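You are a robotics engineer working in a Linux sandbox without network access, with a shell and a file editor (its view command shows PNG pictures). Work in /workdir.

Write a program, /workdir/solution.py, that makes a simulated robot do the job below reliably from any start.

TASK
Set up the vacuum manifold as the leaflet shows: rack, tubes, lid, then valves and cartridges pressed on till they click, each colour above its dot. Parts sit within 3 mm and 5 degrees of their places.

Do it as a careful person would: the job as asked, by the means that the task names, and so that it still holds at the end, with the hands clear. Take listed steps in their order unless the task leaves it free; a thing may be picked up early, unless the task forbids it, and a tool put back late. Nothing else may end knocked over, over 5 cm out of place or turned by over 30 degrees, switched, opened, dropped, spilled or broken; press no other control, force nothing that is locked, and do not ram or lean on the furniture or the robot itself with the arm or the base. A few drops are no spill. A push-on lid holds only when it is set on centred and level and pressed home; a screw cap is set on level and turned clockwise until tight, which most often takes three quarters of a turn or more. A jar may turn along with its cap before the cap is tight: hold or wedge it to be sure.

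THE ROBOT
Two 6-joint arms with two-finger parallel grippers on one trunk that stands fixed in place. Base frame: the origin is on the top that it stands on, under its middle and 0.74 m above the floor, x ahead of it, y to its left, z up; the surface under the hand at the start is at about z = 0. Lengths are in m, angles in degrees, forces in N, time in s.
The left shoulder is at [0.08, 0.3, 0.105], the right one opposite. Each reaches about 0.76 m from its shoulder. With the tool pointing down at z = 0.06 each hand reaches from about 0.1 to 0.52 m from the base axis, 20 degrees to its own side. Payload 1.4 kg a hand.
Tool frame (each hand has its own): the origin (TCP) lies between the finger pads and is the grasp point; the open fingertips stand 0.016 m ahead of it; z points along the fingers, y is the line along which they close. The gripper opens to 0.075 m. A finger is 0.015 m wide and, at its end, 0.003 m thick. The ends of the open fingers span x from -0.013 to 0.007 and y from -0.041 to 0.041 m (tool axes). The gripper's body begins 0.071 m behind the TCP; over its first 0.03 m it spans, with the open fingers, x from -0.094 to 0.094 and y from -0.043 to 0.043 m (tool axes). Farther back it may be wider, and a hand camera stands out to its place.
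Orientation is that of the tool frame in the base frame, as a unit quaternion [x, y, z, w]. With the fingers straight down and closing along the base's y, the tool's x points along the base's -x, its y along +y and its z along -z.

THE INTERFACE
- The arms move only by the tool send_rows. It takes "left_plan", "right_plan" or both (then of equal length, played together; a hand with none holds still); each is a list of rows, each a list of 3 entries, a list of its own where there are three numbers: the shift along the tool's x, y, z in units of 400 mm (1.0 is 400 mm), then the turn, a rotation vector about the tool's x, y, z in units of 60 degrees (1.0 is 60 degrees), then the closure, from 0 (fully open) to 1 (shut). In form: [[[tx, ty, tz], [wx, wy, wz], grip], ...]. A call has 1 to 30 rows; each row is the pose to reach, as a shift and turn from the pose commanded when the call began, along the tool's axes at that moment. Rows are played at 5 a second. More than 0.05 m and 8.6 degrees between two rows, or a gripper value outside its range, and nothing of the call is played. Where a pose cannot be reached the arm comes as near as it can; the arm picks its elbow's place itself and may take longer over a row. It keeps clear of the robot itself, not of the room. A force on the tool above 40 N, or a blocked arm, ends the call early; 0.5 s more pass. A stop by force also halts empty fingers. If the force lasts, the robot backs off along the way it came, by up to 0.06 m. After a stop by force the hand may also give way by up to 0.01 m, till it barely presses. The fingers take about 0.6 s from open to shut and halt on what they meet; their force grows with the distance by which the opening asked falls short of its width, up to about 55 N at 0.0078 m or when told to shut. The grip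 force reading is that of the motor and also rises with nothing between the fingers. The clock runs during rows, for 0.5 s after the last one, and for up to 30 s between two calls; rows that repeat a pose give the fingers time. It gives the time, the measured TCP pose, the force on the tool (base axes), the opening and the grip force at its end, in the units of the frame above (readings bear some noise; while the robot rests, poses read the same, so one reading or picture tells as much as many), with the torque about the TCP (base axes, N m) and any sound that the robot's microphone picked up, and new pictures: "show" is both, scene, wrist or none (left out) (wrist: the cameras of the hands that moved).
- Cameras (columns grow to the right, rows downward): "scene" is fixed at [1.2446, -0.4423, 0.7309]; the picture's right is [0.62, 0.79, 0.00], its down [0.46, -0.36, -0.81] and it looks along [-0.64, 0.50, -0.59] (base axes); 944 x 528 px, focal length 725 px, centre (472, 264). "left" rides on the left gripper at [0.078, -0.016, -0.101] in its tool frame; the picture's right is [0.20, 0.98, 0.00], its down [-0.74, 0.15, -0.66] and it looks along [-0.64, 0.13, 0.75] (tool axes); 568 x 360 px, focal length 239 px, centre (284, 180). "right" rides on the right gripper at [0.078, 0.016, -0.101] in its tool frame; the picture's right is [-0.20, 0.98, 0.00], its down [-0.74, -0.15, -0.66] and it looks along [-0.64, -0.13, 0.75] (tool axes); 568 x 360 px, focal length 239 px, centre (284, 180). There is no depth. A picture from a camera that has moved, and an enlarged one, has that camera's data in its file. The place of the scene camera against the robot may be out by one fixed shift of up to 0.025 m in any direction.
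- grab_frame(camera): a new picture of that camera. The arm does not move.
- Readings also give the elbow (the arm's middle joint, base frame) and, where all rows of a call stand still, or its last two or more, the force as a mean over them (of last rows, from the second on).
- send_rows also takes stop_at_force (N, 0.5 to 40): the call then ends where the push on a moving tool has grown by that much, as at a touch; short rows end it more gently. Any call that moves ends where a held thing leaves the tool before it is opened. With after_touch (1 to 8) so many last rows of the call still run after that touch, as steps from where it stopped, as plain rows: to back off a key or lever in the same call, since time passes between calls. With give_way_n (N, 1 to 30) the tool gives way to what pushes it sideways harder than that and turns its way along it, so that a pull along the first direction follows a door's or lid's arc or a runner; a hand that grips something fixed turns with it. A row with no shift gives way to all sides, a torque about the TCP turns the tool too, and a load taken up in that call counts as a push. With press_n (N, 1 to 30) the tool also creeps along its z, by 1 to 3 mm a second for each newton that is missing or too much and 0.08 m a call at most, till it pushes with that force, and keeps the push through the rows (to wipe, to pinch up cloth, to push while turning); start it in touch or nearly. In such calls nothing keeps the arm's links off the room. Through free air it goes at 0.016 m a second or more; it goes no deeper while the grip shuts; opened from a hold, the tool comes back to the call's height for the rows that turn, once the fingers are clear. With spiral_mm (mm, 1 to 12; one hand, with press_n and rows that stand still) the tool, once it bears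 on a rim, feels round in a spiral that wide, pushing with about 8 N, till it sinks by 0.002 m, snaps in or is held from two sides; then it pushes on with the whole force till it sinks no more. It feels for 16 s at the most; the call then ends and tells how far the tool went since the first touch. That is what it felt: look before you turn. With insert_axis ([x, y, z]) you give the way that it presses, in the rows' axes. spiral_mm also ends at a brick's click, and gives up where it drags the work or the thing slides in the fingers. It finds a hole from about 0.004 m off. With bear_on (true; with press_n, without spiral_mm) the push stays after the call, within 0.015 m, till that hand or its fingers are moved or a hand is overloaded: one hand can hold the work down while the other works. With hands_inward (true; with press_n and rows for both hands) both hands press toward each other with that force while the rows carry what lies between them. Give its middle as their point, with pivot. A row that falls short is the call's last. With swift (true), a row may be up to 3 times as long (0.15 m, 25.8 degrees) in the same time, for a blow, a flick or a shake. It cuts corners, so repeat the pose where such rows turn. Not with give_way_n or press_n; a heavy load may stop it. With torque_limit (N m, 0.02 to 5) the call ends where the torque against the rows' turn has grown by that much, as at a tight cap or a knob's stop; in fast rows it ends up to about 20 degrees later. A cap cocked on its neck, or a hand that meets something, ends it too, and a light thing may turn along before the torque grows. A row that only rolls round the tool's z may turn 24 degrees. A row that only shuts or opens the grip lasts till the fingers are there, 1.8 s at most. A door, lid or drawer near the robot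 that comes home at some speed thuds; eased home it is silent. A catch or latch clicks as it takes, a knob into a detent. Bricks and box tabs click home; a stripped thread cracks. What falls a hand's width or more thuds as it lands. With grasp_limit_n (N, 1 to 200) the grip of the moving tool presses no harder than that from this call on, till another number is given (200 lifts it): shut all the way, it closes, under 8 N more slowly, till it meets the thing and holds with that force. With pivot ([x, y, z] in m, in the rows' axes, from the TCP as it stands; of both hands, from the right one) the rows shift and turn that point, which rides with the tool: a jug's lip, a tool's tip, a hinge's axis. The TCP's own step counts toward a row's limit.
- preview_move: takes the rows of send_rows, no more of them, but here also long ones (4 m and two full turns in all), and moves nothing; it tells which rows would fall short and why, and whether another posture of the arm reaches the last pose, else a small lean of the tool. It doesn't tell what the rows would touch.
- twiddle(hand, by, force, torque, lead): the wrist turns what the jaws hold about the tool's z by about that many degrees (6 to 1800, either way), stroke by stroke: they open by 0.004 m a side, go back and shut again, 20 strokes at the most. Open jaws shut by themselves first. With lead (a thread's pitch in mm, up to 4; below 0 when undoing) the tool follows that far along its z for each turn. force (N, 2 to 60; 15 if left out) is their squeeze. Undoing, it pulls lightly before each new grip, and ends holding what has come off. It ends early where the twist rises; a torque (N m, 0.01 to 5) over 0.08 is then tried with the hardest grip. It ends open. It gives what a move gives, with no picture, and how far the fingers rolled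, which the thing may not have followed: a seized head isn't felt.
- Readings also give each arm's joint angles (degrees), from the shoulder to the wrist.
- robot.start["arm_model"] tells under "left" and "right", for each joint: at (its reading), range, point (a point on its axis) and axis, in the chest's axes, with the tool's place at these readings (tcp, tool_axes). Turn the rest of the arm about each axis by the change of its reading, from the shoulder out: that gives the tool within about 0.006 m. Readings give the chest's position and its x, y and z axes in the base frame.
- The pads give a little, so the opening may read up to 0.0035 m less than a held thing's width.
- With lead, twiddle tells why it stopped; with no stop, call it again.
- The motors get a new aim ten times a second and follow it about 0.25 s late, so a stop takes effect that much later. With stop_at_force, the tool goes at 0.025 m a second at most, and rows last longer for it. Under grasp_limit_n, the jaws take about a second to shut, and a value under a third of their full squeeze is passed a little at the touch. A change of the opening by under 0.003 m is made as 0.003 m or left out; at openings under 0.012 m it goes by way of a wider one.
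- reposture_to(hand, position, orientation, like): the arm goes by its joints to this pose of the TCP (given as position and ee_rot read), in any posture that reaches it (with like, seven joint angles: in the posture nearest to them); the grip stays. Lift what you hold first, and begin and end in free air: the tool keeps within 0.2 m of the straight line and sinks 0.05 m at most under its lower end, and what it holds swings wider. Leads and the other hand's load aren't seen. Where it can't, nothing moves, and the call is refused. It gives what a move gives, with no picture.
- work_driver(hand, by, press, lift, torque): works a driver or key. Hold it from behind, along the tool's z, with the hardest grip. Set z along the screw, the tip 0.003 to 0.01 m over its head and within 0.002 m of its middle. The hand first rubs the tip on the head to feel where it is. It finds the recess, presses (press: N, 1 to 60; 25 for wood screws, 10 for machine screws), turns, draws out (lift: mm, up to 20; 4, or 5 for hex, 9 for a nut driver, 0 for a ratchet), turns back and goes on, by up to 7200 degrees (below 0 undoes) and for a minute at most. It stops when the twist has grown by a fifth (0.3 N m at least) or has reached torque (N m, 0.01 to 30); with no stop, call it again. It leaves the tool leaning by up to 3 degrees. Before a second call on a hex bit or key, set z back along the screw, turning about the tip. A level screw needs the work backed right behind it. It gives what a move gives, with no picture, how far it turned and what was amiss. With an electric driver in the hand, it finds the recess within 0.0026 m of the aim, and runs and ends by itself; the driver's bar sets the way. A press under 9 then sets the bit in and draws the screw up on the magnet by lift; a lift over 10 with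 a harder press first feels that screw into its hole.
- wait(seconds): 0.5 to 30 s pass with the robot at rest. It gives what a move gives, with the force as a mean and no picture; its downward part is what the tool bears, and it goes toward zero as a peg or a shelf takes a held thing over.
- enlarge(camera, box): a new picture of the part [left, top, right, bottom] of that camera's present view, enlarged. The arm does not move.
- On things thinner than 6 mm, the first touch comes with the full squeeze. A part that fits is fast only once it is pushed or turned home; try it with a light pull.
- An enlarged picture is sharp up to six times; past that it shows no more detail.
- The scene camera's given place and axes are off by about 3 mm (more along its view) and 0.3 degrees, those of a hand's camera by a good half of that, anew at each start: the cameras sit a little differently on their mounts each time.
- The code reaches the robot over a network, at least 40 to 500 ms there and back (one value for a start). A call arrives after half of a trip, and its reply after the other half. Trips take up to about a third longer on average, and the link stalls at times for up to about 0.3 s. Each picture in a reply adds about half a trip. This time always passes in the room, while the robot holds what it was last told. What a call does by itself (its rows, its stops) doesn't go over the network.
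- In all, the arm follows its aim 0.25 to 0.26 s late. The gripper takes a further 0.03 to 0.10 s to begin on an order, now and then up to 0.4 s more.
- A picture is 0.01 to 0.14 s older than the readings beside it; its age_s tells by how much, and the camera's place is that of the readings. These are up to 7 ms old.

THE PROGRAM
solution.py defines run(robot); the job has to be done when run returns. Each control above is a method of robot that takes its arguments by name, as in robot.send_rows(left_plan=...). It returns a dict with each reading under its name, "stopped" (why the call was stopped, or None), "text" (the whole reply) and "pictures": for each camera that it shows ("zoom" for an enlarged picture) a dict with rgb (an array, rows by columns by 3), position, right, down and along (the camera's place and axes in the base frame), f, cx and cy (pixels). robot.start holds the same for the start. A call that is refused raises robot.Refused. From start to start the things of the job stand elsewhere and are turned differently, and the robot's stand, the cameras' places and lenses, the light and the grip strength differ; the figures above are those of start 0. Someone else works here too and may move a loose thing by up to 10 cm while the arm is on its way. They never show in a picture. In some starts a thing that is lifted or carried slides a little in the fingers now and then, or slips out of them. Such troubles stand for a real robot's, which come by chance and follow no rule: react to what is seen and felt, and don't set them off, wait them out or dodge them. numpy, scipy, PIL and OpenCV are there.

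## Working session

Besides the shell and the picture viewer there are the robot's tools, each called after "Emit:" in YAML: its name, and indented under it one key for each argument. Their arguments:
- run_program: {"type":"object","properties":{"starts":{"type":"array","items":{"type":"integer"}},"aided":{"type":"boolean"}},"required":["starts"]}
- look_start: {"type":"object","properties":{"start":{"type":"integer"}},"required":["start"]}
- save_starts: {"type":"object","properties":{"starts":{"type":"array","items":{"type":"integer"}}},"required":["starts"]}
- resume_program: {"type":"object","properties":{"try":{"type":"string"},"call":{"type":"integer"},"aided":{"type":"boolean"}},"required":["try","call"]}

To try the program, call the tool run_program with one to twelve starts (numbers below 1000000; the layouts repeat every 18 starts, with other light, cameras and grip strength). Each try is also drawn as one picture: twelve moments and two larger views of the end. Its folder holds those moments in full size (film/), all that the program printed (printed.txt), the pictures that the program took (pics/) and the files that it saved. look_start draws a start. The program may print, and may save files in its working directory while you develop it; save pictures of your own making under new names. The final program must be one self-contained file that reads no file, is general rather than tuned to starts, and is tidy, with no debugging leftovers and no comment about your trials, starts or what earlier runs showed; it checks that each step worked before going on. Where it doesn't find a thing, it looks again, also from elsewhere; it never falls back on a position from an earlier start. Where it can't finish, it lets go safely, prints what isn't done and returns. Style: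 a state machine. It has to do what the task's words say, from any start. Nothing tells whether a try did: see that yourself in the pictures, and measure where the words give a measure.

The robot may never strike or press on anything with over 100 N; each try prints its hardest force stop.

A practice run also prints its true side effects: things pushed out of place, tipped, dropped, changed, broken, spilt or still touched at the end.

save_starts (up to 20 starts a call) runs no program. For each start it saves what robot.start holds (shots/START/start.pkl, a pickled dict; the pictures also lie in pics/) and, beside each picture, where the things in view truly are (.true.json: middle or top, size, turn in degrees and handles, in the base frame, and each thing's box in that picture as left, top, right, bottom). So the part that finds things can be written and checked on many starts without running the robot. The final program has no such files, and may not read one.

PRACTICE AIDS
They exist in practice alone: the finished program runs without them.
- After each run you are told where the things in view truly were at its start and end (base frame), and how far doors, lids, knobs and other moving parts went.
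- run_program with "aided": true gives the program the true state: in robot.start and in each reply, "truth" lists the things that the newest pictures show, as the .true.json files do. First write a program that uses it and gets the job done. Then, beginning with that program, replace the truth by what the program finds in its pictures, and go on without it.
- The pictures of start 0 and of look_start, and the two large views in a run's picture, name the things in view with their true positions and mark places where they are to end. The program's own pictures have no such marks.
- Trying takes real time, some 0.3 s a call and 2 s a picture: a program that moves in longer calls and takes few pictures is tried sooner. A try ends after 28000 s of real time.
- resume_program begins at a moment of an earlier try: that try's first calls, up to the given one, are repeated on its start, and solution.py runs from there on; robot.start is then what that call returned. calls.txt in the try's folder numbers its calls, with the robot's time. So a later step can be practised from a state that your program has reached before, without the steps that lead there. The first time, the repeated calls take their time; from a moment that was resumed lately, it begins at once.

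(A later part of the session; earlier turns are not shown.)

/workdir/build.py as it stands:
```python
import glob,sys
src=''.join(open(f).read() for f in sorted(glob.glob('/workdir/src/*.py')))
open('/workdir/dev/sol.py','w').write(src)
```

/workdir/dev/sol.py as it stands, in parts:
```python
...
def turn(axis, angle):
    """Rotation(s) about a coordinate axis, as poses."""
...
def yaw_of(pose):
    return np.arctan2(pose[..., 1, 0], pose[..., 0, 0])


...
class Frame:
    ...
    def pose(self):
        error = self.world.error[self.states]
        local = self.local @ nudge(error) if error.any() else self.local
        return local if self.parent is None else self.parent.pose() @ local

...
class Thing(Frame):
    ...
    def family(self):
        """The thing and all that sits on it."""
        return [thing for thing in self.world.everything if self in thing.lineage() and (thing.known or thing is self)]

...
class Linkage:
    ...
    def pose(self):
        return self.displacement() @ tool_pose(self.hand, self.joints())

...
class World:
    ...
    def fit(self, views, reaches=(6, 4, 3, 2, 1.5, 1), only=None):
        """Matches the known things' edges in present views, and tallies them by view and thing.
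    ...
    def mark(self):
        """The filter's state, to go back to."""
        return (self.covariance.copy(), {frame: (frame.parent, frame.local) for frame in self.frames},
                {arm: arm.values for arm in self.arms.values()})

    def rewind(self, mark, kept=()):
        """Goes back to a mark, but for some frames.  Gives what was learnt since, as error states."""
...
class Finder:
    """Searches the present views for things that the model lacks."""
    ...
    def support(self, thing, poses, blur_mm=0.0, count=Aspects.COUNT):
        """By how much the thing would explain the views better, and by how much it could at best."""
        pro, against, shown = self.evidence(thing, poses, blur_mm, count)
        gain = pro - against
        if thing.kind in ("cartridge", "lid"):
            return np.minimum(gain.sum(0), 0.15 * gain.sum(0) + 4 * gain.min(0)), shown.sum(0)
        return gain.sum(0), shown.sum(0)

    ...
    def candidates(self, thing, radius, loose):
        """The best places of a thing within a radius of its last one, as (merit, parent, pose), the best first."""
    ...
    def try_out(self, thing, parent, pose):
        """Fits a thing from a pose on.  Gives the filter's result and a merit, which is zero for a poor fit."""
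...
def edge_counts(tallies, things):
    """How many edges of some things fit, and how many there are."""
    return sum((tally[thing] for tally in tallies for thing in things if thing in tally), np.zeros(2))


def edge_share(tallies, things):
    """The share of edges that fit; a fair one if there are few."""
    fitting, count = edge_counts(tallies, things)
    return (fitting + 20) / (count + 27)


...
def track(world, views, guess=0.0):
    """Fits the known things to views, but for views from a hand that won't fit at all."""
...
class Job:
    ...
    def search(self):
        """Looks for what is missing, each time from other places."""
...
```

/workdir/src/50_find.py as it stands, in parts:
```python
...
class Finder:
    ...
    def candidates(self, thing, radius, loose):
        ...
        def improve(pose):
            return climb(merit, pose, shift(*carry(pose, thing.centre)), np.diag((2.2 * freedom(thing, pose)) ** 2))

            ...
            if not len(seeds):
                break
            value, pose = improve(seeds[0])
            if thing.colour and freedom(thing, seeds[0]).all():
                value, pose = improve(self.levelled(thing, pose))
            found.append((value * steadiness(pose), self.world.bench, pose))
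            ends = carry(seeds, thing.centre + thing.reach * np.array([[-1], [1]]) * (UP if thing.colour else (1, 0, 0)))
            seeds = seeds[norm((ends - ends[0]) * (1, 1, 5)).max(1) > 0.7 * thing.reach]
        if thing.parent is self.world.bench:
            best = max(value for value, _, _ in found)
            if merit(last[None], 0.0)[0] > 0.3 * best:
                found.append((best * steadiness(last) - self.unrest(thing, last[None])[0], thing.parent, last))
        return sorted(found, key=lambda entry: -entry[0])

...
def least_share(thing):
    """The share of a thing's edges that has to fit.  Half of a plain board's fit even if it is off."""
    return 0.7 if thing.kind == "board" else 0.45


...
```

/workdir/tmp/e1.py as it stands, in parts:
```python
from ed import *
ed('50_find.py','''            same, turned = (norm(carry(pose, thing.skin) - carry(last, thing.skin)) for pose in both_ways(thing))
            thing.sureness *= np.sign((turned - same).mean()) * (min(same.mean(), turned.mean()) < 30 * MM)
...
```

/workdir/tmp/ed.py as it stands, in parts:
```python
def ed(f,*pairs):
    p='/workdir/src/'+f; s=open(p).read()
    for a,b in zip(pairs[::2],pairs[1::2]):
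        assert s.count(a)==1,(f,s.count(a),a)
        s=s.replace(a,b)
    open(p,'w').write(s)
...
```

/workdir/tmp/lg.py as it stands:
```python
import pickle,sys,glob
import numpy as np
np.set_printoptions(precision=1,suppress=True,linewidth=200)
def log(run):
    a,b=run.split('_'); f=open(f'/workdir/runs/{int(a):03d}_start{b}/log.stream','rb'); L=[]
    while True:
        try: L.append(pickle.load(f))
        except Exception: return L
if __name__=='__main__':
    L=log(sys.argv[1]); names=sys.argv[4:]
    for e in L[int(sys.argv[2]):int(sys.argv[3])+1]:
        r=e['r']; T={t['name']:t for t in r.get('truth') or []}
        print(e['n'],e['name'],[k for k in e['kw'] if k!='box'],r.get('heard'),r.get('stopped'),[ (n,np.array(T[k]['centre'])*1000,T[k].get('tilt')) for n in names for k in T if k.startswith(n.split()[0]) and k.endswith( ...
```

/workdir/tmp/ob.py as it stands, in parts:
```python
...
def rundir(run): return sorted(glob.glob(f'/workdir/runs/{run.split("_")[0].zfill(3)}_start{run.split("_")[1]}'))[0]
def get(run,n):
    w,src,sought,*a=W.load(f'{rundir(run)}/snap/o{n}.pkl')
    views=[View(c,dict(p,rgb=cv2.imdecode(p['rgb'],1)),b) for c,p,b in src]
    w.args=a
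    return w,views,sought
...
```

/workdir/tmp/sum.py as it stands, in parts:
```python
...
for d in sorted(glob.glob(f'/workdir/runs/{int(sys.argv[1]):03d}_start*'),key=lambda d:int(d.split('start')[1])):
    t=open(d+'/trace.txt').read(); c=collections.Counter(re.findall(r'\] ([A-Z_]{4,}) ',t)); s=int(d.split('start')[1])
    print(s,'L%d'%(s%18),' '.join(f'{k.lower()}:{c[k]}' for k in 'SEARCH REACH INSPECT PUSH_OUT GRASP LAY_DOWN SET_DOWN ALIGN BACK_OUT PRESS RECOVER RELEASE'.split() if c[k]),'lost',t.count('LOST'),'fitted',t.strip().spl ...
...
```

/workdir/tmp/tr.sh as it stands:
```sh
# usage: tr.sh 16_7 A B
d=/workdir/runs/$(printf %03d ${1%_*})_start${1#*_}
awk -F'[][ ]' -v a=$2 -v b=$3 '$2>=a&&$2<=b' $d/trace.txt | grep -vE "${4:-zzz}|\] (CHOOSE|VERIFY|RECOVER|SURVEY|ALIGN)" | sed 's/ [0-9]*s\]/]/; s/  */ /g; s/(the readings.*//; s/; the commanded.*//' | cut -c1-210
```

```bash
cd /workdir/tmp; python3 ob.py -v 18_37:5,9 ; cat rg.py; cat ../dev/util.py | head -80
```

```text
 cand stand 0.27 [295.  -1.  23.] 0; 0.23 [550. 259.  23.] 0; 0.21 [310. -16.  23.] 0; 0.20 [566. 247.  23.] 0;
found ['stand'] sure {}
18_37 5 0.7s ['stand@bench [295.1   0.5  23. ] l0.0 y-180.0']
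 cand tank 1.33 [601. -10.  62.] 0; 1.21 [555.  -3.  62.] 0; 0.48 [561.  11.  62.] 0; 0.38 [528. 217.  62.] 0;
 cand lid 0.96 [559. 356.  32.] 3; 0.28 [512. 351.  33.] 5; 0.12 [502. 297.  38.] 9; 0.04 [773. 296.  31.] 5;
 cand rack 1.58 [528. 127.  54.] 1; 0.98 [804. 200.  55.] 5; 0.92 [540. 148.  53.] 2; 0.73 [783. 256.  51.] 2;
 cand leaflet 0.31 [908. 263. 130.] 0; 0.30 [909. 257. 130.] 0; 0.29 [853. 244. 130.] 0; 0.28 [860. 215. 130.] 0;
 cand board 1.15 [563. 275.   4.] 0; 1.08 [563. 251.   4.] 0; 1.07 [561. 262.   4.] 0; 0.99 [576. 247.   4.] 0;
found ['tank', 'lid', 'rack', 'leaflet'] sure {'tank': 178, 'lid': 77}
18_37 9 6.7s ['stand@bench [300.1  18.3  23. ] l0.0 y179.9', 'tank@bench [600.8  -1.8  62. ] l0.0 y-6.1', 'lid@bench [558.8 357.2  32.9] l6.4 y-0.8', 'rack@bench [527.  132.3  53.7] l0.3 y-2.5', 'leaflet@bench [909.4 259.8 130. ] l0.0 y-3.0']
"""replay looks with sought things; error of found things against truth, relative to the tank/stand"""
from ob import *
from lg import log
import re
NM={'tank':'manifold tank','lid':'manifold lid','rack':'collection rack','stand':'cartridge board','board':'lid board','tube':'collection tube','valve':'flow valve','cartridge':'extraction cartridge'}
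def tn(t): return (t.colour+' ' if t.colour else '')+NM.get(t.kind,'x')
for run in sys.argv[1:]:
    L=log(run); ns=sorted(int(re.search(r'o(\d+)\.pkl',f)[1]) for f in glob.glob(rundir(run)+'/snap/o*.pkl')); errs=[]
    for n in ns:
        w,views,sought=get(run,n)
        if not sought or n<36: continue
        T={}
        for e in L[:n+1]: T.update({t['name']:np.array(t['centre']) for t in e['r'].get('truth') or [] if 'centre' in t})
        was={t:t.known for t in w.everything}
        f=observe(w,views,sought,*w.args); off=w.tank.middle()-T['manifold tank']
        for t in w.everything:
            if t in f and tn(t) in T and not w.in_hand(t):
                e=(t.middle()-off-T[tn(t)])*1000; errs.append(norm(e))
                if norm(e)>4.5: print(' ',run,n,W.show(t),'err',e)
            elif t in sought and t not in f or was[t] and not t.known: print(' ',run,n,t.name,'not found','known' if t.known else 'UNKNOWN')
    print(run,len(errs),'median %.1f'%np.median(errs),flush=True)
import os; os.environ['OPENBLAS_NUM_THREADS']='1'
import sys,json,glob,pickle,time; sys.path[:0]=['/workdir/dev','/workdir/tmp']
from sol import *
import sol
from mont import mont
np.set_printoptions(precision=2,suppress=True,linewidth=170)
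NAMES={'manifold tank':('tank',(23,0,62)),'collection rack':('rack',(0,0,49)),'manifold lid':('lid',(0,0,26.5)),'lid board':('board',(0,0,4)),'cartridge board':('stand',(0,0,23))}
def tname(t):
    if t['name'] in NAMES: return NAMES[t['name']][0]
    w=t['name'].split(); return w[0]+' '+w[-1]
def mid(th):
    for k,c in NAMES.values():
        if k==th.kind: return np.array(c)*MM
    return np.array([0,0,LENGTH[th.kind]/2])
def allthings(w): return {f.name:f for f in w.frames if isinstance(f,sol.Thing)}
def loadpic(f):
    p=json.load(open(f[:-4]+'.json')); p['rgb']=cv2.imread(f)[...,::-1].copy(); p['file']=f; return p
def loadrun(run):
    L=pickle.load(open(f'/workdir/runs/{run}/log.pkl','rb'))
    F={c:sorted(glob.glob(f'/workdir/runs/{run}/pics/*_{c}.png'),key=lambda f:int(f.split('/')[-1].split('_')[0])) for c in ('scene','left','right','zoom')}
    for l in L:
        for c in l['r']['pictures']: l['r']['pictures'][c]['file']=F[c].pop(0)
    return L
def draw(o,s=1):
    v=o.view; im=cv2.resize(np.clip(v.rgb,0,255).astype(np.uint8)[...,::-1].copy(),None,fx=s,fy=s,interpolation=cv2.INTER_CUBIC)
    if len(o.local)==0: return im
    P=v.project(o.world)
    for p,n,m in zip(P,o.normal,o.miss):
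        a=tuple(np.rint(((p+.5)*s-.5)*16).astype(int))
        if np.isnan(m): cv2.circle(im,a,16,(0,0,255),-1,cv2.LINE_AA,4)
        else:
            cv2.line(im,a,tuple(np.rint(((p+n*m*4+.5)*s-.5)*16).astype(int)),(255,255,0),1,cv2.LINE_AA,4); cv2.circle(im,a,12,(255,0,255),-1,cv2.LINE_AA,4)
    return im
def withpics(r):
    for p in r['pictures'].values(): p['rgb']=cv2.imread(p['file'])[...,::-1].copy()
    return r
def draw(w,v,s=1,reach_mm=1.5):
    v.pose=w.cameras[v.camera].pose(); o=Outline(v,w.shapes(v.camera),w.things())
    im=cv2.resize(np.clip(v.rgb,0,255).astype(np.uint8)[...,::-1].copy(),None,fx=s,fy=s,interpolation=cv2.INTER_CUBIC)
    if len(o.local)==0: return im
    P=v.project(o.points); miss=o.match(P,np.clip(reach_mm*MM*o.scale,2.5,40))
    for p,n,m in zip(P,o.normal,miss):
        a=tuple(np.rint(((p+.5)*s-.5)*16).astype(int))
        if np.isnan(m): cv2.circle(im,a,14,(0,0,255),-1,cv2.LINE_AA,4)
        else:
            cv2.line(im,a,tuple(np.rint(((p+n*m*4+.5)*s-.5)*16).astype(int)),(255,255,0),1,cv2.LINE_AA,4); cv2.circle(im,a,10,(255,0,255),-1,cv2.LINE_AA,4)
    return im
def truthof(L):
    T={}
    for l in L:
        for t in l['r'].get('truth',[]): T[tname(t)]=t
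    return T
def err(th,t):
    P=th.pose(); d=(carry(P,mid(th))-t['centre'])/MM
    if th.colour: a=lean_of(P)/DEG-t['tilt']
    else:
        per={'rack':180,'board':90}.get(th.kind,360); a=(yaw_of(P)/DEG-t['yaw']+per/2)%per-per/2
    return d,a
def put_truth(w,T):
    for th in w.everything:
        t=T.get(th.name)
        if t and t['tilt']==0:
            P=flat(*t['centre'],t['yaw']*DEG)@shift(*-mid(th)); P[2,3]=round(P[2,3]/0.004)*0.004; th.put(P,spread((.3,.3,.01),(.01,.01,.3)))
    t=T['red tube']; w.stand.put(flat(*t['centre'][:2],0,t['yaw']*DEG)@shift(-.026,-.062),spread((.3,.3,.01),(.01,.01,.3)))
    w.leaflet.put(flat(0.893+round(w.stand.middle()[0]-.29,1),0.16,0,-3*DEG),spread((8,8,.1),(.1,.1,2)))
def stream(run):
    f=open(f'/workdir/runs/{run}/log.stream','rb'); L=[]
    try:
        while True: L.append(pickle.load(f))
    except EOFError: return L
def moves(run):
    cmd={}; last=None
    for l in stream(run):
        r=l['r']
        if 'left_position' not in r: continue
        if l['name']=='reposture_to':
            M=shift(*l['kw']['position']); M[:3,:3]=Rotation.from_quat(l['kw']['orientation']).as_matrix(); cmd[l['kw']['hand']]=M
        for h in SIDES:
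            if h+'_plan' in l['kw'] and h in cmd:
                c0=solve_joints(h,cmd[h]); P=[cmd[h]@nudge(np.r_[np.array(x[0])*.4,np.array(x[1])*60*DEG]) for x in l['kw'][h+'_plan']]; cmd[h]=P[-1]
```

View /workdir/tmp/m.png

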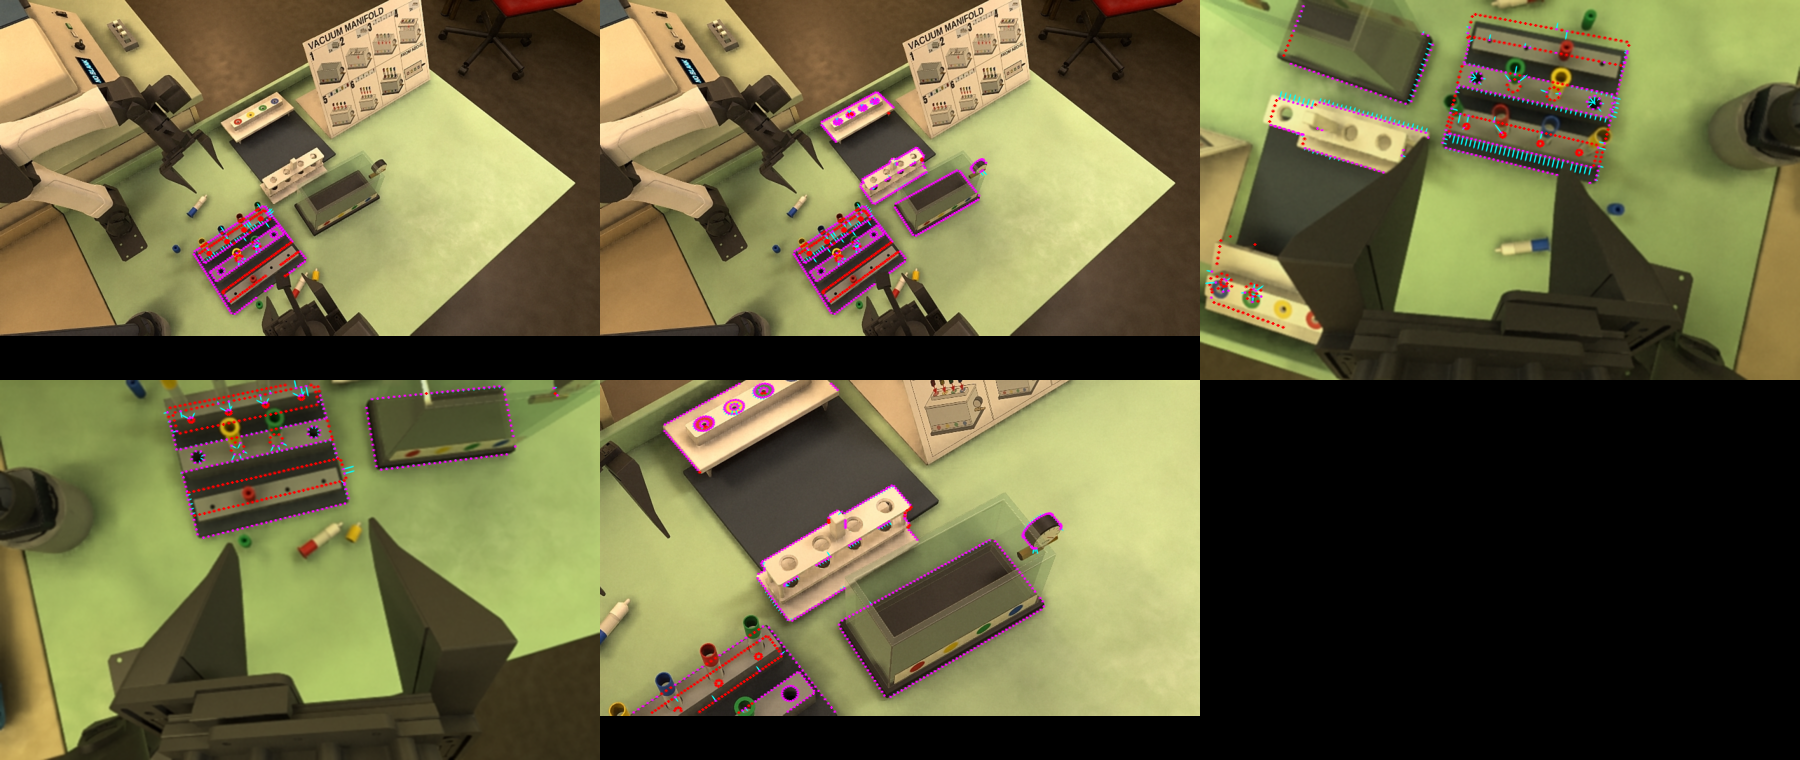

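```bash
cd /workdir/tmp; cat > st1.py <<'E'
from ob import *
import re
for d in sorted(glob.glob('/workdir/runs/01[4-8]_start*')):
    run=re.sub(r'.*/0*(\d+)_start',r'\1_',d)
    ns=sorted(int(re.search(r'o(\d+)\.pkl',f)[1]) for f in glob.glob(d+'/snap/o*.pkl'))
    if not ns or ns[0]>8: continue
    try: w,views,sought=get(run,ns[0])
    except Exception as e: print(run,'x',e); continue
    w.aim(views); f=Finder(w,views); th=w.stand
    c=f.candidates(th,ANYWHERE,True); mark=w.mark(); s=''
    P=[p for _,_,p in c if abs(p[0,3]-.29)<.13 and abs(p[1,3])<.15][0]
    for Q in (P,P@turn(2,np.pi)):
        post,m=f.try_out(th,w.bench,Q); _,tally=w.fit(views,(1,),[th]); s+=' | yaw %4.0f merit %.2f sup %.2f/%.2f edges %s %.2f'%(yaw_of(th.pose())/DEG,m,*[x[0] for x in f.support(th,th.pose()[None])],edge_counts(tally.values(),[th]),edge_share(tally.values(),[th])); w.rewind(mark); th.known=False
    print(run,['%.2f %.0f %.0f'%(m,p[0,3]*1000,yaw_of(p)/DEG) for m,_,p in c[:3]],s,flush=True)
E
python3 st1.py
```

```text
14_0 ['0.45 315 0', '0.29 314 -179', '0.22 325 -110']  | yaw    0 merit 0.88 sup 0.66/0.96 edges [276. 331.] 0.83 | yaw -180 merit 0.00 sup 0.45/0.98 edges [136. 351.] 0.41
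14_1 ['0.46 292 -1', '0.30 294 178', '0.24 574 152']  | yaw    0 merit 0.93 sup 0.68/0.98 edges [299. 345.] 0.86 | yaw -180 merit 0.00 sup 0.41/0.98 edges [164. 369.] 0.46
14_14 ['0.45 303 3', '0.35 298 -179', '0.21 294 -123']  | yaw    3 merit 0.84 sup 0.62/0.89 edges [272. 312.] 0.86 | yaw -177 merit 0.00 sup 0.45/0.95 edges [144. 334.] 0.45
14_15 ['0.43 294 -0', '0.43 299 -179', '0.23 307 -108']  | yaw   -0 merit 0.82 sup 0.64/0.97 edges [219. 274.] 0.79 | yaw  180 merit 0.00 sup 0.53/1.00 edges [115. 293.] 0.42
14_16 ['0.46 293 -0', '0.34 298 178', '0.25 302 -105']  | yaw    0 merit 0.75 sup 0.59/0.96 edges [216. 278.] 0.77 | yaw -180 merit 0.00 sup 0.46/0.96 edges [110. 277.] 0.43
14_5 ['0.53 270 -1', '0.38 272 179', '0.28 286 104']  | yaw   -0 merit 0.95 sup 0.69/0.99 edges [287. 325.] 0.87 | yaw  180 merit 0.00 sup 0.58/1.02 edges [143. 351.] 0.43
15_11 ['0.59 279 -2', '0.39 286 -180', '0.21 293 -113']  | yaw   -0 merit 0.82 sup 0.60/0.83 edges [291. 332.] 0.87 | yaw  180 merit 0.00 sup 0.43/0.86 edges [154. 360.] 0.45
15_2 ['0.48 288 0', '0.37 296 180', '0.25 297 -109']  | yaw   -0 merit 0.75 sup 0.55/0.80 edges [280. 324.] 0.85 | yaw  180 merit 0.00 sup 0.43/0.92 edges [143. 346.] 0.44
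15_3 ['0.46 297 -0', '0.38 299 177', '0.21 308 -104']  | yaw    0 merit 0.76 sup 0.59/0.92 edges [206. 254.] 0.80 | yaw -180 merit 0.00 sup 0.53/0.99 edges [121. 290.] 0.44
15_4 ['0.47 303 -2', '0.33 305 -180', '0.19 561 -7']  | yaw   -0 merit 0.62 sup 0.44/0.65 edges [292. 322.] 0.89 | yaw  180 merit 0.00 sup 0.28/0.67 edges [166. 347.] 0.50
15_7 ['0.54 199 -0', '0.34 206 -180', '0.18 217 95']  | yaw    0 merit 0.54 sup 0.40/0.63 edges [255. 304.] 0.83 | yaw -180 merit 0.00 sup 0.25/0.63 edges [136. 330.] 0.44
15_8 ['0.29 317 -2', '0.25 324 178', '0.18 338 79']  | yaw    0 merit 0.31 sup 0.24/0.71 edges [228. 273.] 0.83 | yaw -180 merit 0.00 sup 0.13/0.68 edges [125. 292.] 0.45
16_10 ['0.43 307 -2', '0.28 315 178', '0.19 560 -5']  | yaw   -0 merit 0.83 sup 0.63/0.98 edges [213. 262.] 0.81 | yaw  180 merit 0.00 sup 0.43/0.97 edges [116. 280.] 0.44
16_11 ['0.60 279 -2', '0.39 286 -180', '0.19 294 -112']  | yaw   -0 merit 0.83 sup 0.60/0.83 edges [291. 332.] 0.87 | yaw  180 merit 0.00 sup 0.43/0.86 edges [154. 360.] 0.45
16_12 ['0.43 309 -1', '0.32 312 175', '0.23 317 -104']  | yaw    0 merit 0.66 sup 0.49/0.81 edges [241. 281.] 0.85 | yaw -180 merit 0.00 sup 0.40/0.88 edges [134. 298.] 0.47
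16_13 ['0.43 274 -2', '0.31 276 179', '0.24 499 1']  | yaw   -0 merit 0.90 sup 0.65/0.97 edges [288. 323.] 0.88 | yaw  180 merit 0.00 sup 0.50/1.01 edges [149. 347.] 0.45
16_17 ['0.53 295 -0', '0.34 292 -178', '0.23 289 79']  | yaw    0 merit 0.98 sup 0.74/0.99 edges [281. 335.] 0.83 | yaw -180 merit 0.00 sup 0.58/1.00 edges [158. 363.] 0.46
16_6 ['0.42 321 -1', '0.36 319 180', '0.14 598 170']  | yaw   -0 merit 0.73 sup 0.58/0.97 edges [225. 292.] 0.77 | yaw  180 merit 0.00 sup 0.49/0.98 edges [122. 292.] 0.45
16_7 ['0.56 199 -0', '0.35 206 180', '0.18 217 95']  | yaw    0 merit 0.53 sup 0.40/0.63 edges [255. 304.] 0.83 | yaw -180 merit 0.00 sup 0.24/0.62 edges [137. 330.] 0.44
16_9 ['0.53 280 1', '0.39 288 180', '0.17 282 102']  | yaw    0 merit 0.92 sup 0.66/0.97 edges [301. 334.] 0.89 | yaw -180 merit 0.00 sup 0.55/0.98 edges [170. 360.] 0.49
17_40 ['0.38 287 3', '0.36 288 179', '0.17 299 -105']  | yaw    0 merit 0.79 sup 0.59/0.97 edges [267. 312.] 0.85 | yaw -180 merit 0.00 sup 0.48/0.99 edges [149. 333.] 0.47
17_43 ['0.44 208 -1', '0.28 217 178', '0.19 228 91']  | yaw   -0 merit 0.60 sup 0.45/0.75 edges [265. 313.] 0.84 | yaw  180 merit 0.00 sup 0.35/0.80 edges [143. 336.] 0.45
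17_46 ['0.47 300 -2', '0.40 302 -179', '0.17 292 105']  | yaw   -0 merit 0.88 sup 0.64/0.97 edges [236. 267.] 0.87 | yaw  180 merit 0.00 sup 0.50/0.99 edges [134. 310.] 0.46
17_48 ['0.46 304 2', '0.41 308 179', '0.16 299 106']  | yaw    0 merit 0.91 sup 0.65/0.96 edges [239. 262.] 0.90 | yaw -180 merit 0.00 sup 0.55/0.99 edges [144. 303.] 0.50
17_49 ['0.38 285 -0', '0.28 289 177', '0.19 544 174']  | yaw    0 merit 0.68 sup 0.54/1.01 edges [232. 300.] 0.77 | yaw -180 merit 0.00 sup 0.44/1.00 edges [123. 298.] 0.44
17_50 ['0.48 300 3', '0.38 303 -176', '0.22 308 -104']  | yaw    4 merit 0.74 sup 0.54/0.76 edges [272. 309.] 0.87 | yaw -176 merit 0.00 sup 0.42/0.86 edges [147. 330.] 0.47
17_51 ['0.42 290 -2', '0.31 290 179', '0.22 302 -105']  | yaw    0 merit 0.74 sup 0.56/0.87 edges [230. 279.] 0.82 | yaw -180 merit 0.00 sup 0.38/0.88 edges [118. 298.] 0.42
18_36 ['0.43 297 180', '0.41 294 -1', '0.22 306 -105']  | yaw -180 merit 0.00 sup 0.50/0.99 edges [131. 315.] 0.44 | yaw    0 merit 0.78 sup 0.61/0.97 edges [239. 298.] 0.80
18_37 ['0.27 295 -179', '0.23 550 180', '0.21 310 -86']  | yaw -180 merit 0.40 sup 0.40/0.96 edges [191. 365.] 0.54 | yaw   -0 merit 0.63 sup 0.46/0.95 edges [301. 344.] 0.87
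18_38 ['0.48 288 -0', '0.39 291 -179', '0.23 548 -3']  | yaw    0 merit 0.76 sup 0.56/0.85 edges [226. 259.] 0.86 | yaw -180 merit 0.00 sup 0.45/0.87 edges [124. 302.] 0.44
18_39 ['0.42 317 1', '0.39 321 178', '0.21 335 -103']  | yaw    0 merit 0.53 sup 0.41/0.69 edges [215. 264.] 0.81 | yaw -180 merit 0.00 sup 0.36/0.74 edges [125. 300.] 0.44
18_41 ['0.48 290 -1', '0.29 297 176', '0.23 299 -114']  | yaw    0 merit 0.91 sup 0.66/0.92 edges [302. 341.] 0.88 | yaw  180 merit 0.00 sup 0.46/0.97 edges [160. 361.] 0.46
18_44 ['0.51 277 -1', '0.40 282 -178', '0.24 292 86']  | yaw    0 merit 0.93 sup 0.70/0.98 edges [269. 323.] 0.83 | yaw -180 merit 0.00 sup 0.51/0.99 edges [154. 347.] 0.47
18_52 ['0.51 311 -0', '0.40 314 -179', '0.26 318 -109']  | yaw    0 merit 0.85 sup 0.64/0.89 edges [231. 273.] 0.84 | yaw -180 merit 0.00 sup 0.42/0.89 edges [120. 291.] 0.44
18_68 ['0.60 291 2', '0.41 293 -176', '0.15 309 91']  | yaw    3 merit 1.00 sup 0.72/0.98 edges [301. 336.] 0.88 | yaw -177 merit 0.00 sup 0.54/0.98 edges [159. 363.] 0.46
```

```bash
cd /workdir/tmp; cat > st2.py <<'E'
from ob import *
import re
for run in sys.argv[1:]:
    d=rundir(run)
    ns=sorted(int(re.search(r'o(\d+)\.pkl',f)[1]) for f in glob.glob(d+'/snap/o*.pkl')); out=[]
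    for n in ns[1:]:
        w,views,sought=get(run,n)
        if not w.stand.known: continue
        post,tally=track(w,views); T=list(tally.values())
        out.append((max(min(edge_share(T,things),*(edge_share([t],things)+0.08 for t in T)) for things in ([w.stand],w.stand.family())),n))
    print(run,len(out),['%.2f@%d'%x for x in sorted(out)[:6]],'median %.2f'%np.median([x[0] for x in out]),flush=True)
    if run=='18_37': print(['%.2f@%d'%x for x in out[:40]])
E
(python3 st2.py 18_37 18_36 18_38 18_39 18_41 17_40 17_43 > a.txt &  python3 st2.py 18_44 18_52 18_68 17_46 17_48 17_49 17_51 > b.txt; wait); cat a.txt b.txt
```

```text
18_37 99 ['0.15@201', '0.20@193', '0.45@163', '0.45@139', '0.47@23', '0.47@44'] median 0.77
['0.49@9', '0.52@15', '0.47@23', '0.48@29', '0.49@35', '0.47@44', '0.59@51', '0.71@55', '0.49@66', '0.50@74', '0.73@82', '0.73@91', '0.58@98', '0.62@102', '0.56@116', '0.47@120', '0.56@128', '0.60@135', '0.45@139', '0.55@147', '0.49@151', '0.56@159', '0.45@163', '0.56@171', '0.62@175', '0.56@184', '0.50@189', '0.20@193', '0.15@201', '0.84@206', '0.94@214', '0.83@219', '0.97@227', '0.86@231', '0.97@239', '0.86@243', '0.82@254', '0.82@260', '0.82@271', '0.88@275']
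18_36 75 ['0.74@213', '0.74@451', '0.74@466', '0.75@313', '0.75@457', '0.76@302'] median 0.82
18_38 76 ['0.74@98', '0.74@103', '0.74@118', '0.74@156', '0.74@191', '0.74@223'] median 0.82
18_39 75 ['0.73@29', '0.74@114', '0.80@300', '0.80@308', '0.81@9', '0.81@23'] median 0.82
18_41 73 ['0.74@211', '0.80@29', '0.81@116', '0.82@50', '0.82@63', '0.82@69'] median 0.82
17_40 74 ['0.71@265', '0.81@296', '0.81@410', '0.82@272', '0.82@29', '0.82@48'] median 0.82
17_43 71 ['0.67@287', '0.71@411', '0.71@279', '0.73@271', '0.74@208', '0.74@431'] median 0.82
18_44 78 ['0.34@15', '0.72@319', '0.74@158', '0.74@169', '0.74@198', '0.74@269'] median 0.82
18_52 74 ['0.63@447', '0.69@440', '0.71@29', '0.71@317', '0.72@455', '0.74@225'] median 0.82
18_68 71 ['0.61@317', '0.66@436', '0.66@9', '0.68@474', '0.69@325', '0.69@97'] median 0.82
17_46 72 ['0.71@249', '0.71@162', '0.71@266', '0.72@258', '0.74@276', '0.80@114'] median 0.82
17_48 78 ['0.67@221', '0.74@71', '0.74@80', '0.74@96', '0.74@100', '0.74@109'] median 0.82
17_49 79 ['0.76@113', '0.78@29', '0.80@217', '0.82@23', '0.82@35', '0.82@48'] median 0.82
17_51 72 ['0.67@9', '0.68@29', '0.73@441', '0.74@459', '0.74@205', '0.74@288'] median 0.82
```

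```bash
cd /workdir/tmp; cat ed.py; python3 - <<'E'
from ed import *
ed('50_find.py','''    """The share of a thing's edges that has to fit.  Half of a plain board's fit even if it is off."""
    return 0.7 if thing.kind == "board" else 0.45''','''    """The share of a thing's edges that has to fit.  Half of a plain board's fit even if it is off, and
    half of the stand's if it is the other way round."""
    return {"board": 0.7, "stand": 0.6}.get(thing.kind, 0.45)''',
'''        if thing.parent is self.world.bench:
            best = max(''','''        if thing.kind == "stand":
            value, pose = improve(max(found, key=lambda entry: entry[0])[2] @ turn(2, np.pi))
            found.append((value, self.world.bench, pose))
        if thing.parent is self.world.bench:
            best = max(''')
E
cd ..; python3 build.py; cd tmp; python3 ob.py -v -q 18_37:5,9 18_36:5; sh tr.sh 18_44 0 110; python3 ob.py -v 18_44:15
```

```text
def ed(f,*pairs):
    p='/workdir/src/'+f; s=open(p).read()
    for a,b in zip(pairs[::2],pairs[1::2]):
        assert s.count(a)==1,(f,s.count(a),a)
        s=s.replace(a,b)
    open(p,'w').write(s)
def cut(f,a,b,new):
    """replace from a up to (not including) b; b None = to the end"""
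    p='/workdir/src/'+f; s=open(p).read(); assert s.count(a)==1,(f,s.count(a),a)
    i=s.index(a); j=len(s) if b is None else s.index(b,i+1)
    open(p,'w').write(s[:i]+new+s[j:])
 cand stand 0.29 [295.   0.  23.] 0; 0.27 [295.  -1.  23.] 0; 0.23 [550. 259.  23.] 0; 0.21 [310. -16.  23.] 0;
found ['stand'] sure {}
18_37 5 0.7s ['stand@bench [293.9   1.4  23. ] l0.0 y-0.0']
 cand stand 0.80 [297.  11.  23.] 0; 0.80 [295.   1.  23.] 0; 0.68 [292.  10.  23.] 0; 0.65 [291.  12.  23.] 0;
 cand tank 0.47 [560.   6.  62.] 0; 0.35 [529. 193.  62.] 0; 0.32 [549. 191.  62.] 0; 0.25 [526. 216.  62.] 0;
 cand lid 0.90 [551. 344.  33.] 3; 0.05 [766. 273.  34.] 2; 0.04 [802. 257.  32.] 1; -0.01 [510. 286.  29.] 2;
 cand rack 1.33 [520. 123.  50.] 4; 0.84 [800. 196.  51.] 3; 0.70 [755. 208.  60.] 10; 0.68 [780. 221.  54.] 4;
 cand leaflet 0.36 [921. 247. 130.] 0; 0.31 [795. 247. 130.] 0; 0.26 [838. 222. 130.] 0; 0.23 [996. 323. 130.] 0;
 cand board 1.16 [557. 247.   4.] 0; 1.06 [568. 258.   4.] 0; 1.05 [563. 229.   4.] 0; 1.05 [562. 278.   4.] 0;
found ['lid', 'rack', 'leaflet'] sure {'lid': 83}
18_37 9 7.6s ['stand@bench [297.1  10.4  23. ] l0.0 y-180.0', 'lid@bench [554.9 350.7  31.3] l6.4 y-0.6', 'rack@bench [524.2 126.   51.3] l0.5 y-2.5', 'leaflet@bench [921.2 259.3 130. ] l0.0 y-1.5']
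 cand stand 0.43 [297.  16.  23.] 0; 0.41 [294.  17.  23.] 0; 0.38 [294.  17.  23.] 0; 0.22 [306.   5.  23.] 0;
found ['stand'] sure {}
18_36 5 0.7s ['stand@bench [289.3  20.1  23. ] l0.0 y0.0']
[5] look 1.0s left hand [0. 0. 0.] 
[9] look 9.7s left hand [-10.5 5.1 0.9] 
[15] look 3.2s left hand [ 1.1 1.5 -3.4] 
[23] look 1.0s left hand [-0.7 0.6 2.4] 
[29] look 3.5s left hand [-0.4 -0.9 -3.4] 
[35] look 1.4s left hand [-1.3 -1.4 -1. ] 
[35] SEARCH 
[44] look 14.6s left hand [-0.1 0.3 -0.1] red tube@stand [308.2 85.3 58.1] l0.3 y-35.8; yellow tube@stand [204.3 85.7 58.1] l0.3 y-56.6; green tube@stand [360.2 85.4 57.9] l0.1 y-77.6; blue tube@stand [256.3 85
[44] REACH rack 
[49] look 2.2s left hand [-0.4 0. -1.7] 
[49] GRASP rack@bench [543.3 174.2 58.7] l0.2 y0.2 left slant 75 at [-5.3 0. 83.4] open 30 cost 3.7 q [-21. 18. 125. -36. -20. -6.] 
[50] settle 0.9 in 1
[51] settle 0.6 in 0
[53] send_rows TEXT [] stopped in row 10 (left hand): the held thing left the tool
[53] !! Setback: the left arm stopped in row 10 (left hand): the held thing left the tool
[53] SEARCH 
[60] look 4.9s left hand [0.2 0.4 0.2] rack@bench [547.3 172.2 58.2] l0.2 y0.0;
[60] REACH rack 
[64] look 2.1s left hand [ 0. 0.1 -0.8] 
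[64] GRASP rack@bench [547.9 171.5 58.7] l0.2 y0.1 left slant 60 at [-5.3 0. 84.8] open 30 cost 3.8 q [-19. 19. 109. -6. -17. -10.] 
[64] settle 0.6 in 0
[65] settle 0.6 in 0
[67] send_rows TEXT [] stopped in row 6 (left hand): the held thing left the tool
[67] !! Setback: the left arm stopped in row 6 (left hand): the held thing left the tool
[67] SEARCH 
[76] look 6.2s left hand [-0.1 0.1 -0. ] rack@bench [550.7 172.8 56. ] l0.4 y-0.0;
[76] REACH rack 
[82] look 1.8s left hand [ 0.3 0.1 -0.3] rack@bench [552.3 170.6 58.6] l0.3 y-0.1;
[82] GRASP rack@bench [552.3 170.6 58.6] l0.3 y-0.1 left slant 75 at [-5.3 0. 83.4] open 30 cost 3.8 q [-20. 20. 123. -36. -20. -6.] 
[83] settle 0.5 in 1
[84] settle 0.5 in 0
[86] CARRY w 13.4 
[87] LAY_DOWN 
[89] look 0.4s left hand [-1.3 -0.9 -1.5] inhand [ 0.5 0. 0.8 0.2 -0. 0.3];
[93] REACH rack 
[100] look 2.2s right hand [1.2 0.5 0.1] 
[100] GRASP rack@bench [471.1 -71.4 51.2] l0.4 y-76.5 right slant 60 at [-0. -5.3 91.8] open 34 cost 1.4 q [ 36. 7. 124. -8. 20. 12.] 
[102] settle 2.0 in 2
[103] settle 0.9 in 0
[105] CARRY w 13.4 
 cand stand 1.72 [283.  26.  23.] 0; 1.72 [284.  27.  23.] 0; 1.38 [287.  26.  23.] 0; 1.38 [286.  26.  23.] 0;
found ['stand'] sure {'tank': 292, 'lid': 211}
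18_44 15 2.5s []
```

View /workdir/tmp/m.png

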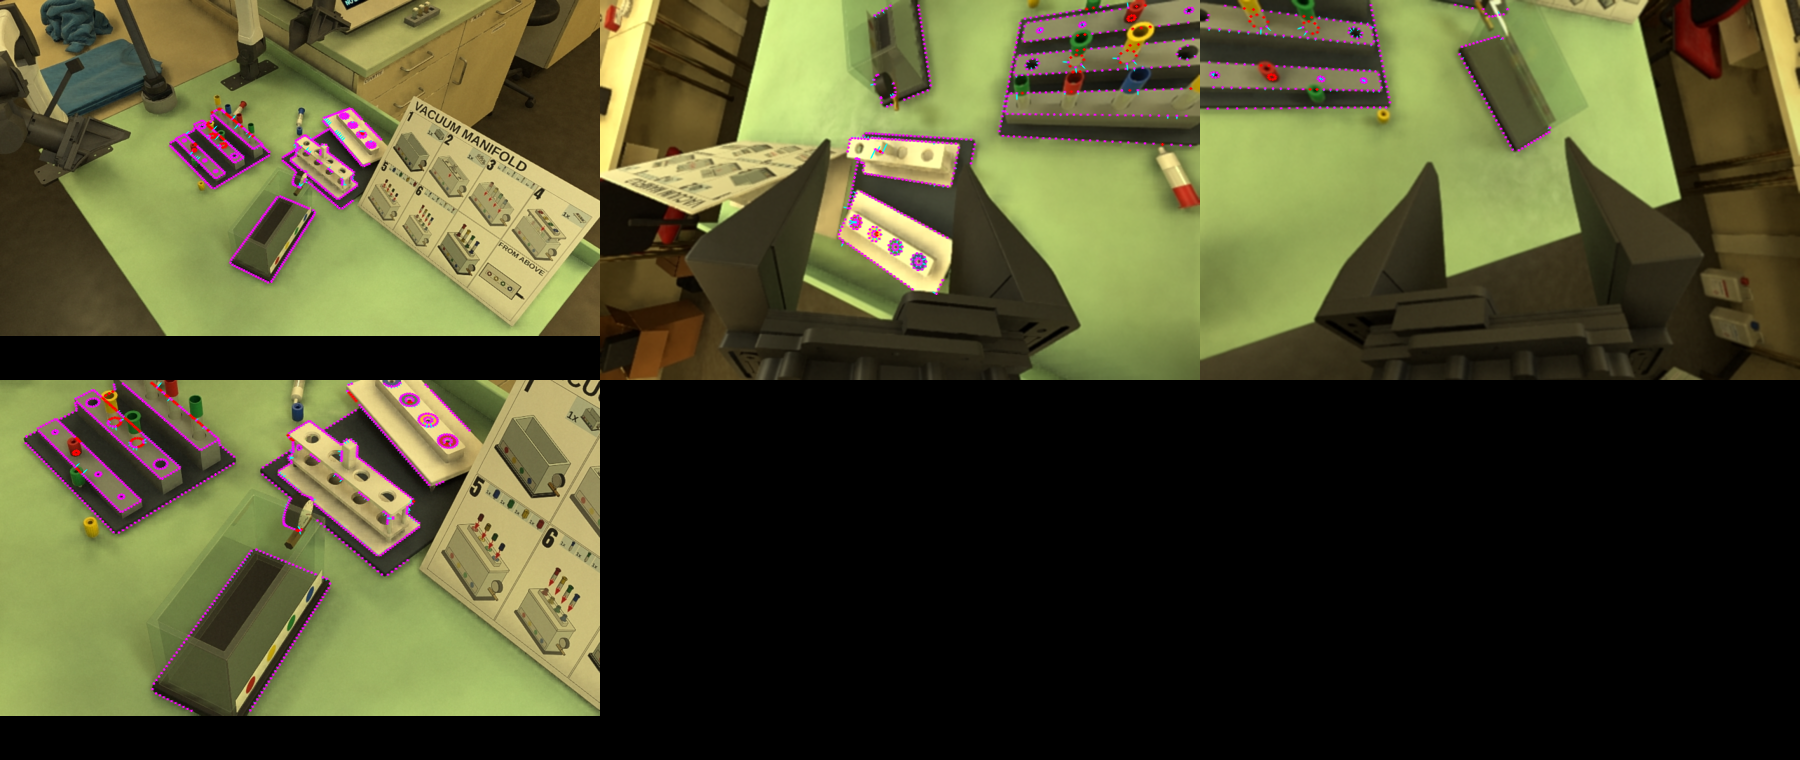

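```bash
cd /workdir/tmp; python3 - <<'E'
from lg import *
L=log('18_44')
for e in L[50:55]+L[64:68]+L[84:88]:
    r=e['r']
    if 'left_position' in r: print(e['n'],e['name'],np.array(r['left_position'])*1000,r['left_wrist_force'],r['left_gripper_width'],r['left_grip_force'],r.get('heard'),r.get('stopped'))
E
for d in ../runs/01[3-8]_start*; do grep -H -B12 "Setback.*left the tool" $d/trace.txt | grep -E "GRASP|Setback" | sed 's/.*runs.//; s/trace.txt//; s/  */ /g' | cut -c1-150; done
```

```text
50 send_rows [552.7 171.6 130. ] [-0.9, 0.4, 0.7] 0.0302 0.0 None None
51 send_rows [552.5 174.1  83.2] [-0.3, 0.0, 0.7] 0.0302 0.1 None None
52 send_rows [552.4 173.4  83.4] [0.8, -0.1, 1.6] 0.0134 55.9 None None
53 send_rows [557.  172.4 145.5] [-0.1, 0.0, -1.9] 0.0 39.7 None stopped in row 10 (left hand): the held thing left the tool; the commanded pose is now the measured one
54 reposture_to [557.4 173.  145.1] [-0.2, 0.6, -0.5] 0.0 39.8 None None
65 send_rows [555.1 171.7  85.4] [-1.3, 0.6, 0.6] 0.03 0.0 None None
66 send_rows [555.2 171.7  85.5] [-0.9, 0.3, 0.5] 0.0134 56.1 None None
67 send_rows [560.7 170.  135.5] [-0.1, 0.3, -2.9] 0.0 43.5 None stopped in row 6 (left hand): the held thing left the tool; the commanded pose is now the measured one
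84 send_rows [561.2 169.8  82.9] [0.1, -0.4, 0.4] 0.03 0.1 None None
85 send_rows [561.3 169.8  82.9] [-1.1, 0.9, 1.1] 0.0134 56.2 None None
86 send_rows [562.1 170.  133.1] [-0.4, 1.0, -2.9] 0.0134 55.8 None None
87 send_rows [480.  -61.6 105.1] [-4.6, 2.4, -1.2] 0.0134 56.2 None None
014_start1/-[280 553s] GRASP blue valve@bench [ 148.5 -157.5 7.5] l84.3 y-13.2 right slant 90 at [-11. 0. 18.] open 34 cost 0.8 q [ 49. -16. 143. 51. 
014_start1/:[283 561s] !! Setback: the right arm stopped in row 10 (right hand): the held thing left the tool; the commanded pose is now the measured 
014_start14/-[53 147s] GRASP rack@bench [550. 172.9 58.5] l0.6 y-0.1 left slant 67 at [-5.4 0. 91.1] open 30 cost 1.2 q [-21. 13. 121. -20. -19. -7.] 
014_start14/:[60 163s] !! Setback: the left arm stopped in row 5 (left hand): the held thing left the tool; the commanded pose is now the measured one
014_start15/-[220 486s] GRASP lid@bench [543.9 340.4 35.2] l0.5 y-158.3 left slant 35 at [ 7.9 -0. 54.4] open 46 cost 4.0 q [ 2. 29. 87. 32. -12. -16.
014_start15/:[223 493s] !! Setback: the left arm stopped in row 6 (left hand): the held thing left the tool; the commanded pose is now the measured on
015_start11/-[48 123s] GRASP rack@bench [553.1 169.1 58.4] l0.2 y0.2 left slant 67 at [-5.4 0. 84.1] open 30 cost 4.4 q [-20. 18. 116. -19. -18. -8.] 
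015_start11/:[54 137s] !! Setback: the left arm stopped in row 10 (left hand): the held thing left the tool; the commanded pose is now the measured on
015_start8/-[423 877s] GRASP yellow cartridge@stand [257.9 22.3 44.3] l0.5 y-91.6 left slant -40 at [ 5.5 0. 51.7] open 34 cost 3.7 q [-77. 23. 108. 5
015_start8/:[428 892s] !! Setback: the left arm stopped in row 21 (left hand): the held thing left the tool; the commanded pose is now the measured on
016_start6/-[255 608s] GRASP lid@bench [ 473.9 -189.8 27.1] l0.1 y19.5 right slant 60 at [-10.5 0. 50.3] open 46 cost 0.9 q [ 13. 4. 139. -22. -5. -3.
016_start6/:[261 625s] !! Setback: the right arm stopped in row 5 (right hand): the held thing left the tool; the commanded pose is now the measured o
016_start7/-[544 1158s] GRASP yellow cartridge@bench [139.2 43.5 16.8] l87.6 y178.1 left slant -90 at [13. 0. 5.5] open 10 cost 10.7 q [-53. 1. 129. 3
016_start7/-[548 1167s] !! Setback: the fingers don't get around the yellow cartridge
016_start7/:[549 1171s] !! Setback: the left arm stopped in row 4 (left hand): the held thing left the tool; the commanded pose is now the measured on
018_start39/-[214 535s] GRASP lid@bench [423.3 328.6 31.2] l2.4 y153.3 left slant -0 at [ 2. 0. 57.5] open 46 cost 4.9 q [ 2. 26. 86. 66. 1. 28.] 
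018_start39/-[231 576s] GRASP lid@bench [286.2 250.6 26.9] l0.7 y-83.5 left slant 54 at [-10.1 0. 51.3] open 46 cost 1.8 q [ 18. -2. 131. 67. 52. 109.
018_start39/:[237 594s] !! Setback: the left arm stopped in row 8 (left hand): the held thing left the tool; the commanded pose is now the measured on
018_start44/-[49 140s] GRASP rack@bench [543.3 174.2 58.7] l0.2 y0.2 left slant 75 at [-5.3 0. 83.4] open 30 cost 3.7 q [-21. 18. 125. -36. -20. -6.] 
018_start44/:[53 150s] !! Setback: the left arm stopped in row 10 (left hand): the held thing left the tool; the commanded pose is now the measured on
018_start44/-[64 180s] GRASP rack@bench [547.9 171.5 58.7] l0.2 y0.1 left slant 60 at [-5.3 0. 84.8] open 30 cost 3.8 q [-19. 19. 109. -6. -17. -10.] 
018_start44/:[67 188s] !! Setback: the left arm stopped in row 6 (left hand): the held thing left the tool; the commanded pose is now the measured one
018_start68/-[253 513s] GRASP blue valve@bench [273.2 210.9 14.5] l0.4 y-50.8 left slant -40 at [ 5.5 -0. 29.7] open 34 cost 4.7 q [ 13. 11. 133. 55. 
018_start68/:[260 537s] !! Setback: the left arm stopped in row 26 (left hand): the held thing left the tool; the commanded pose is now the measured o
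```

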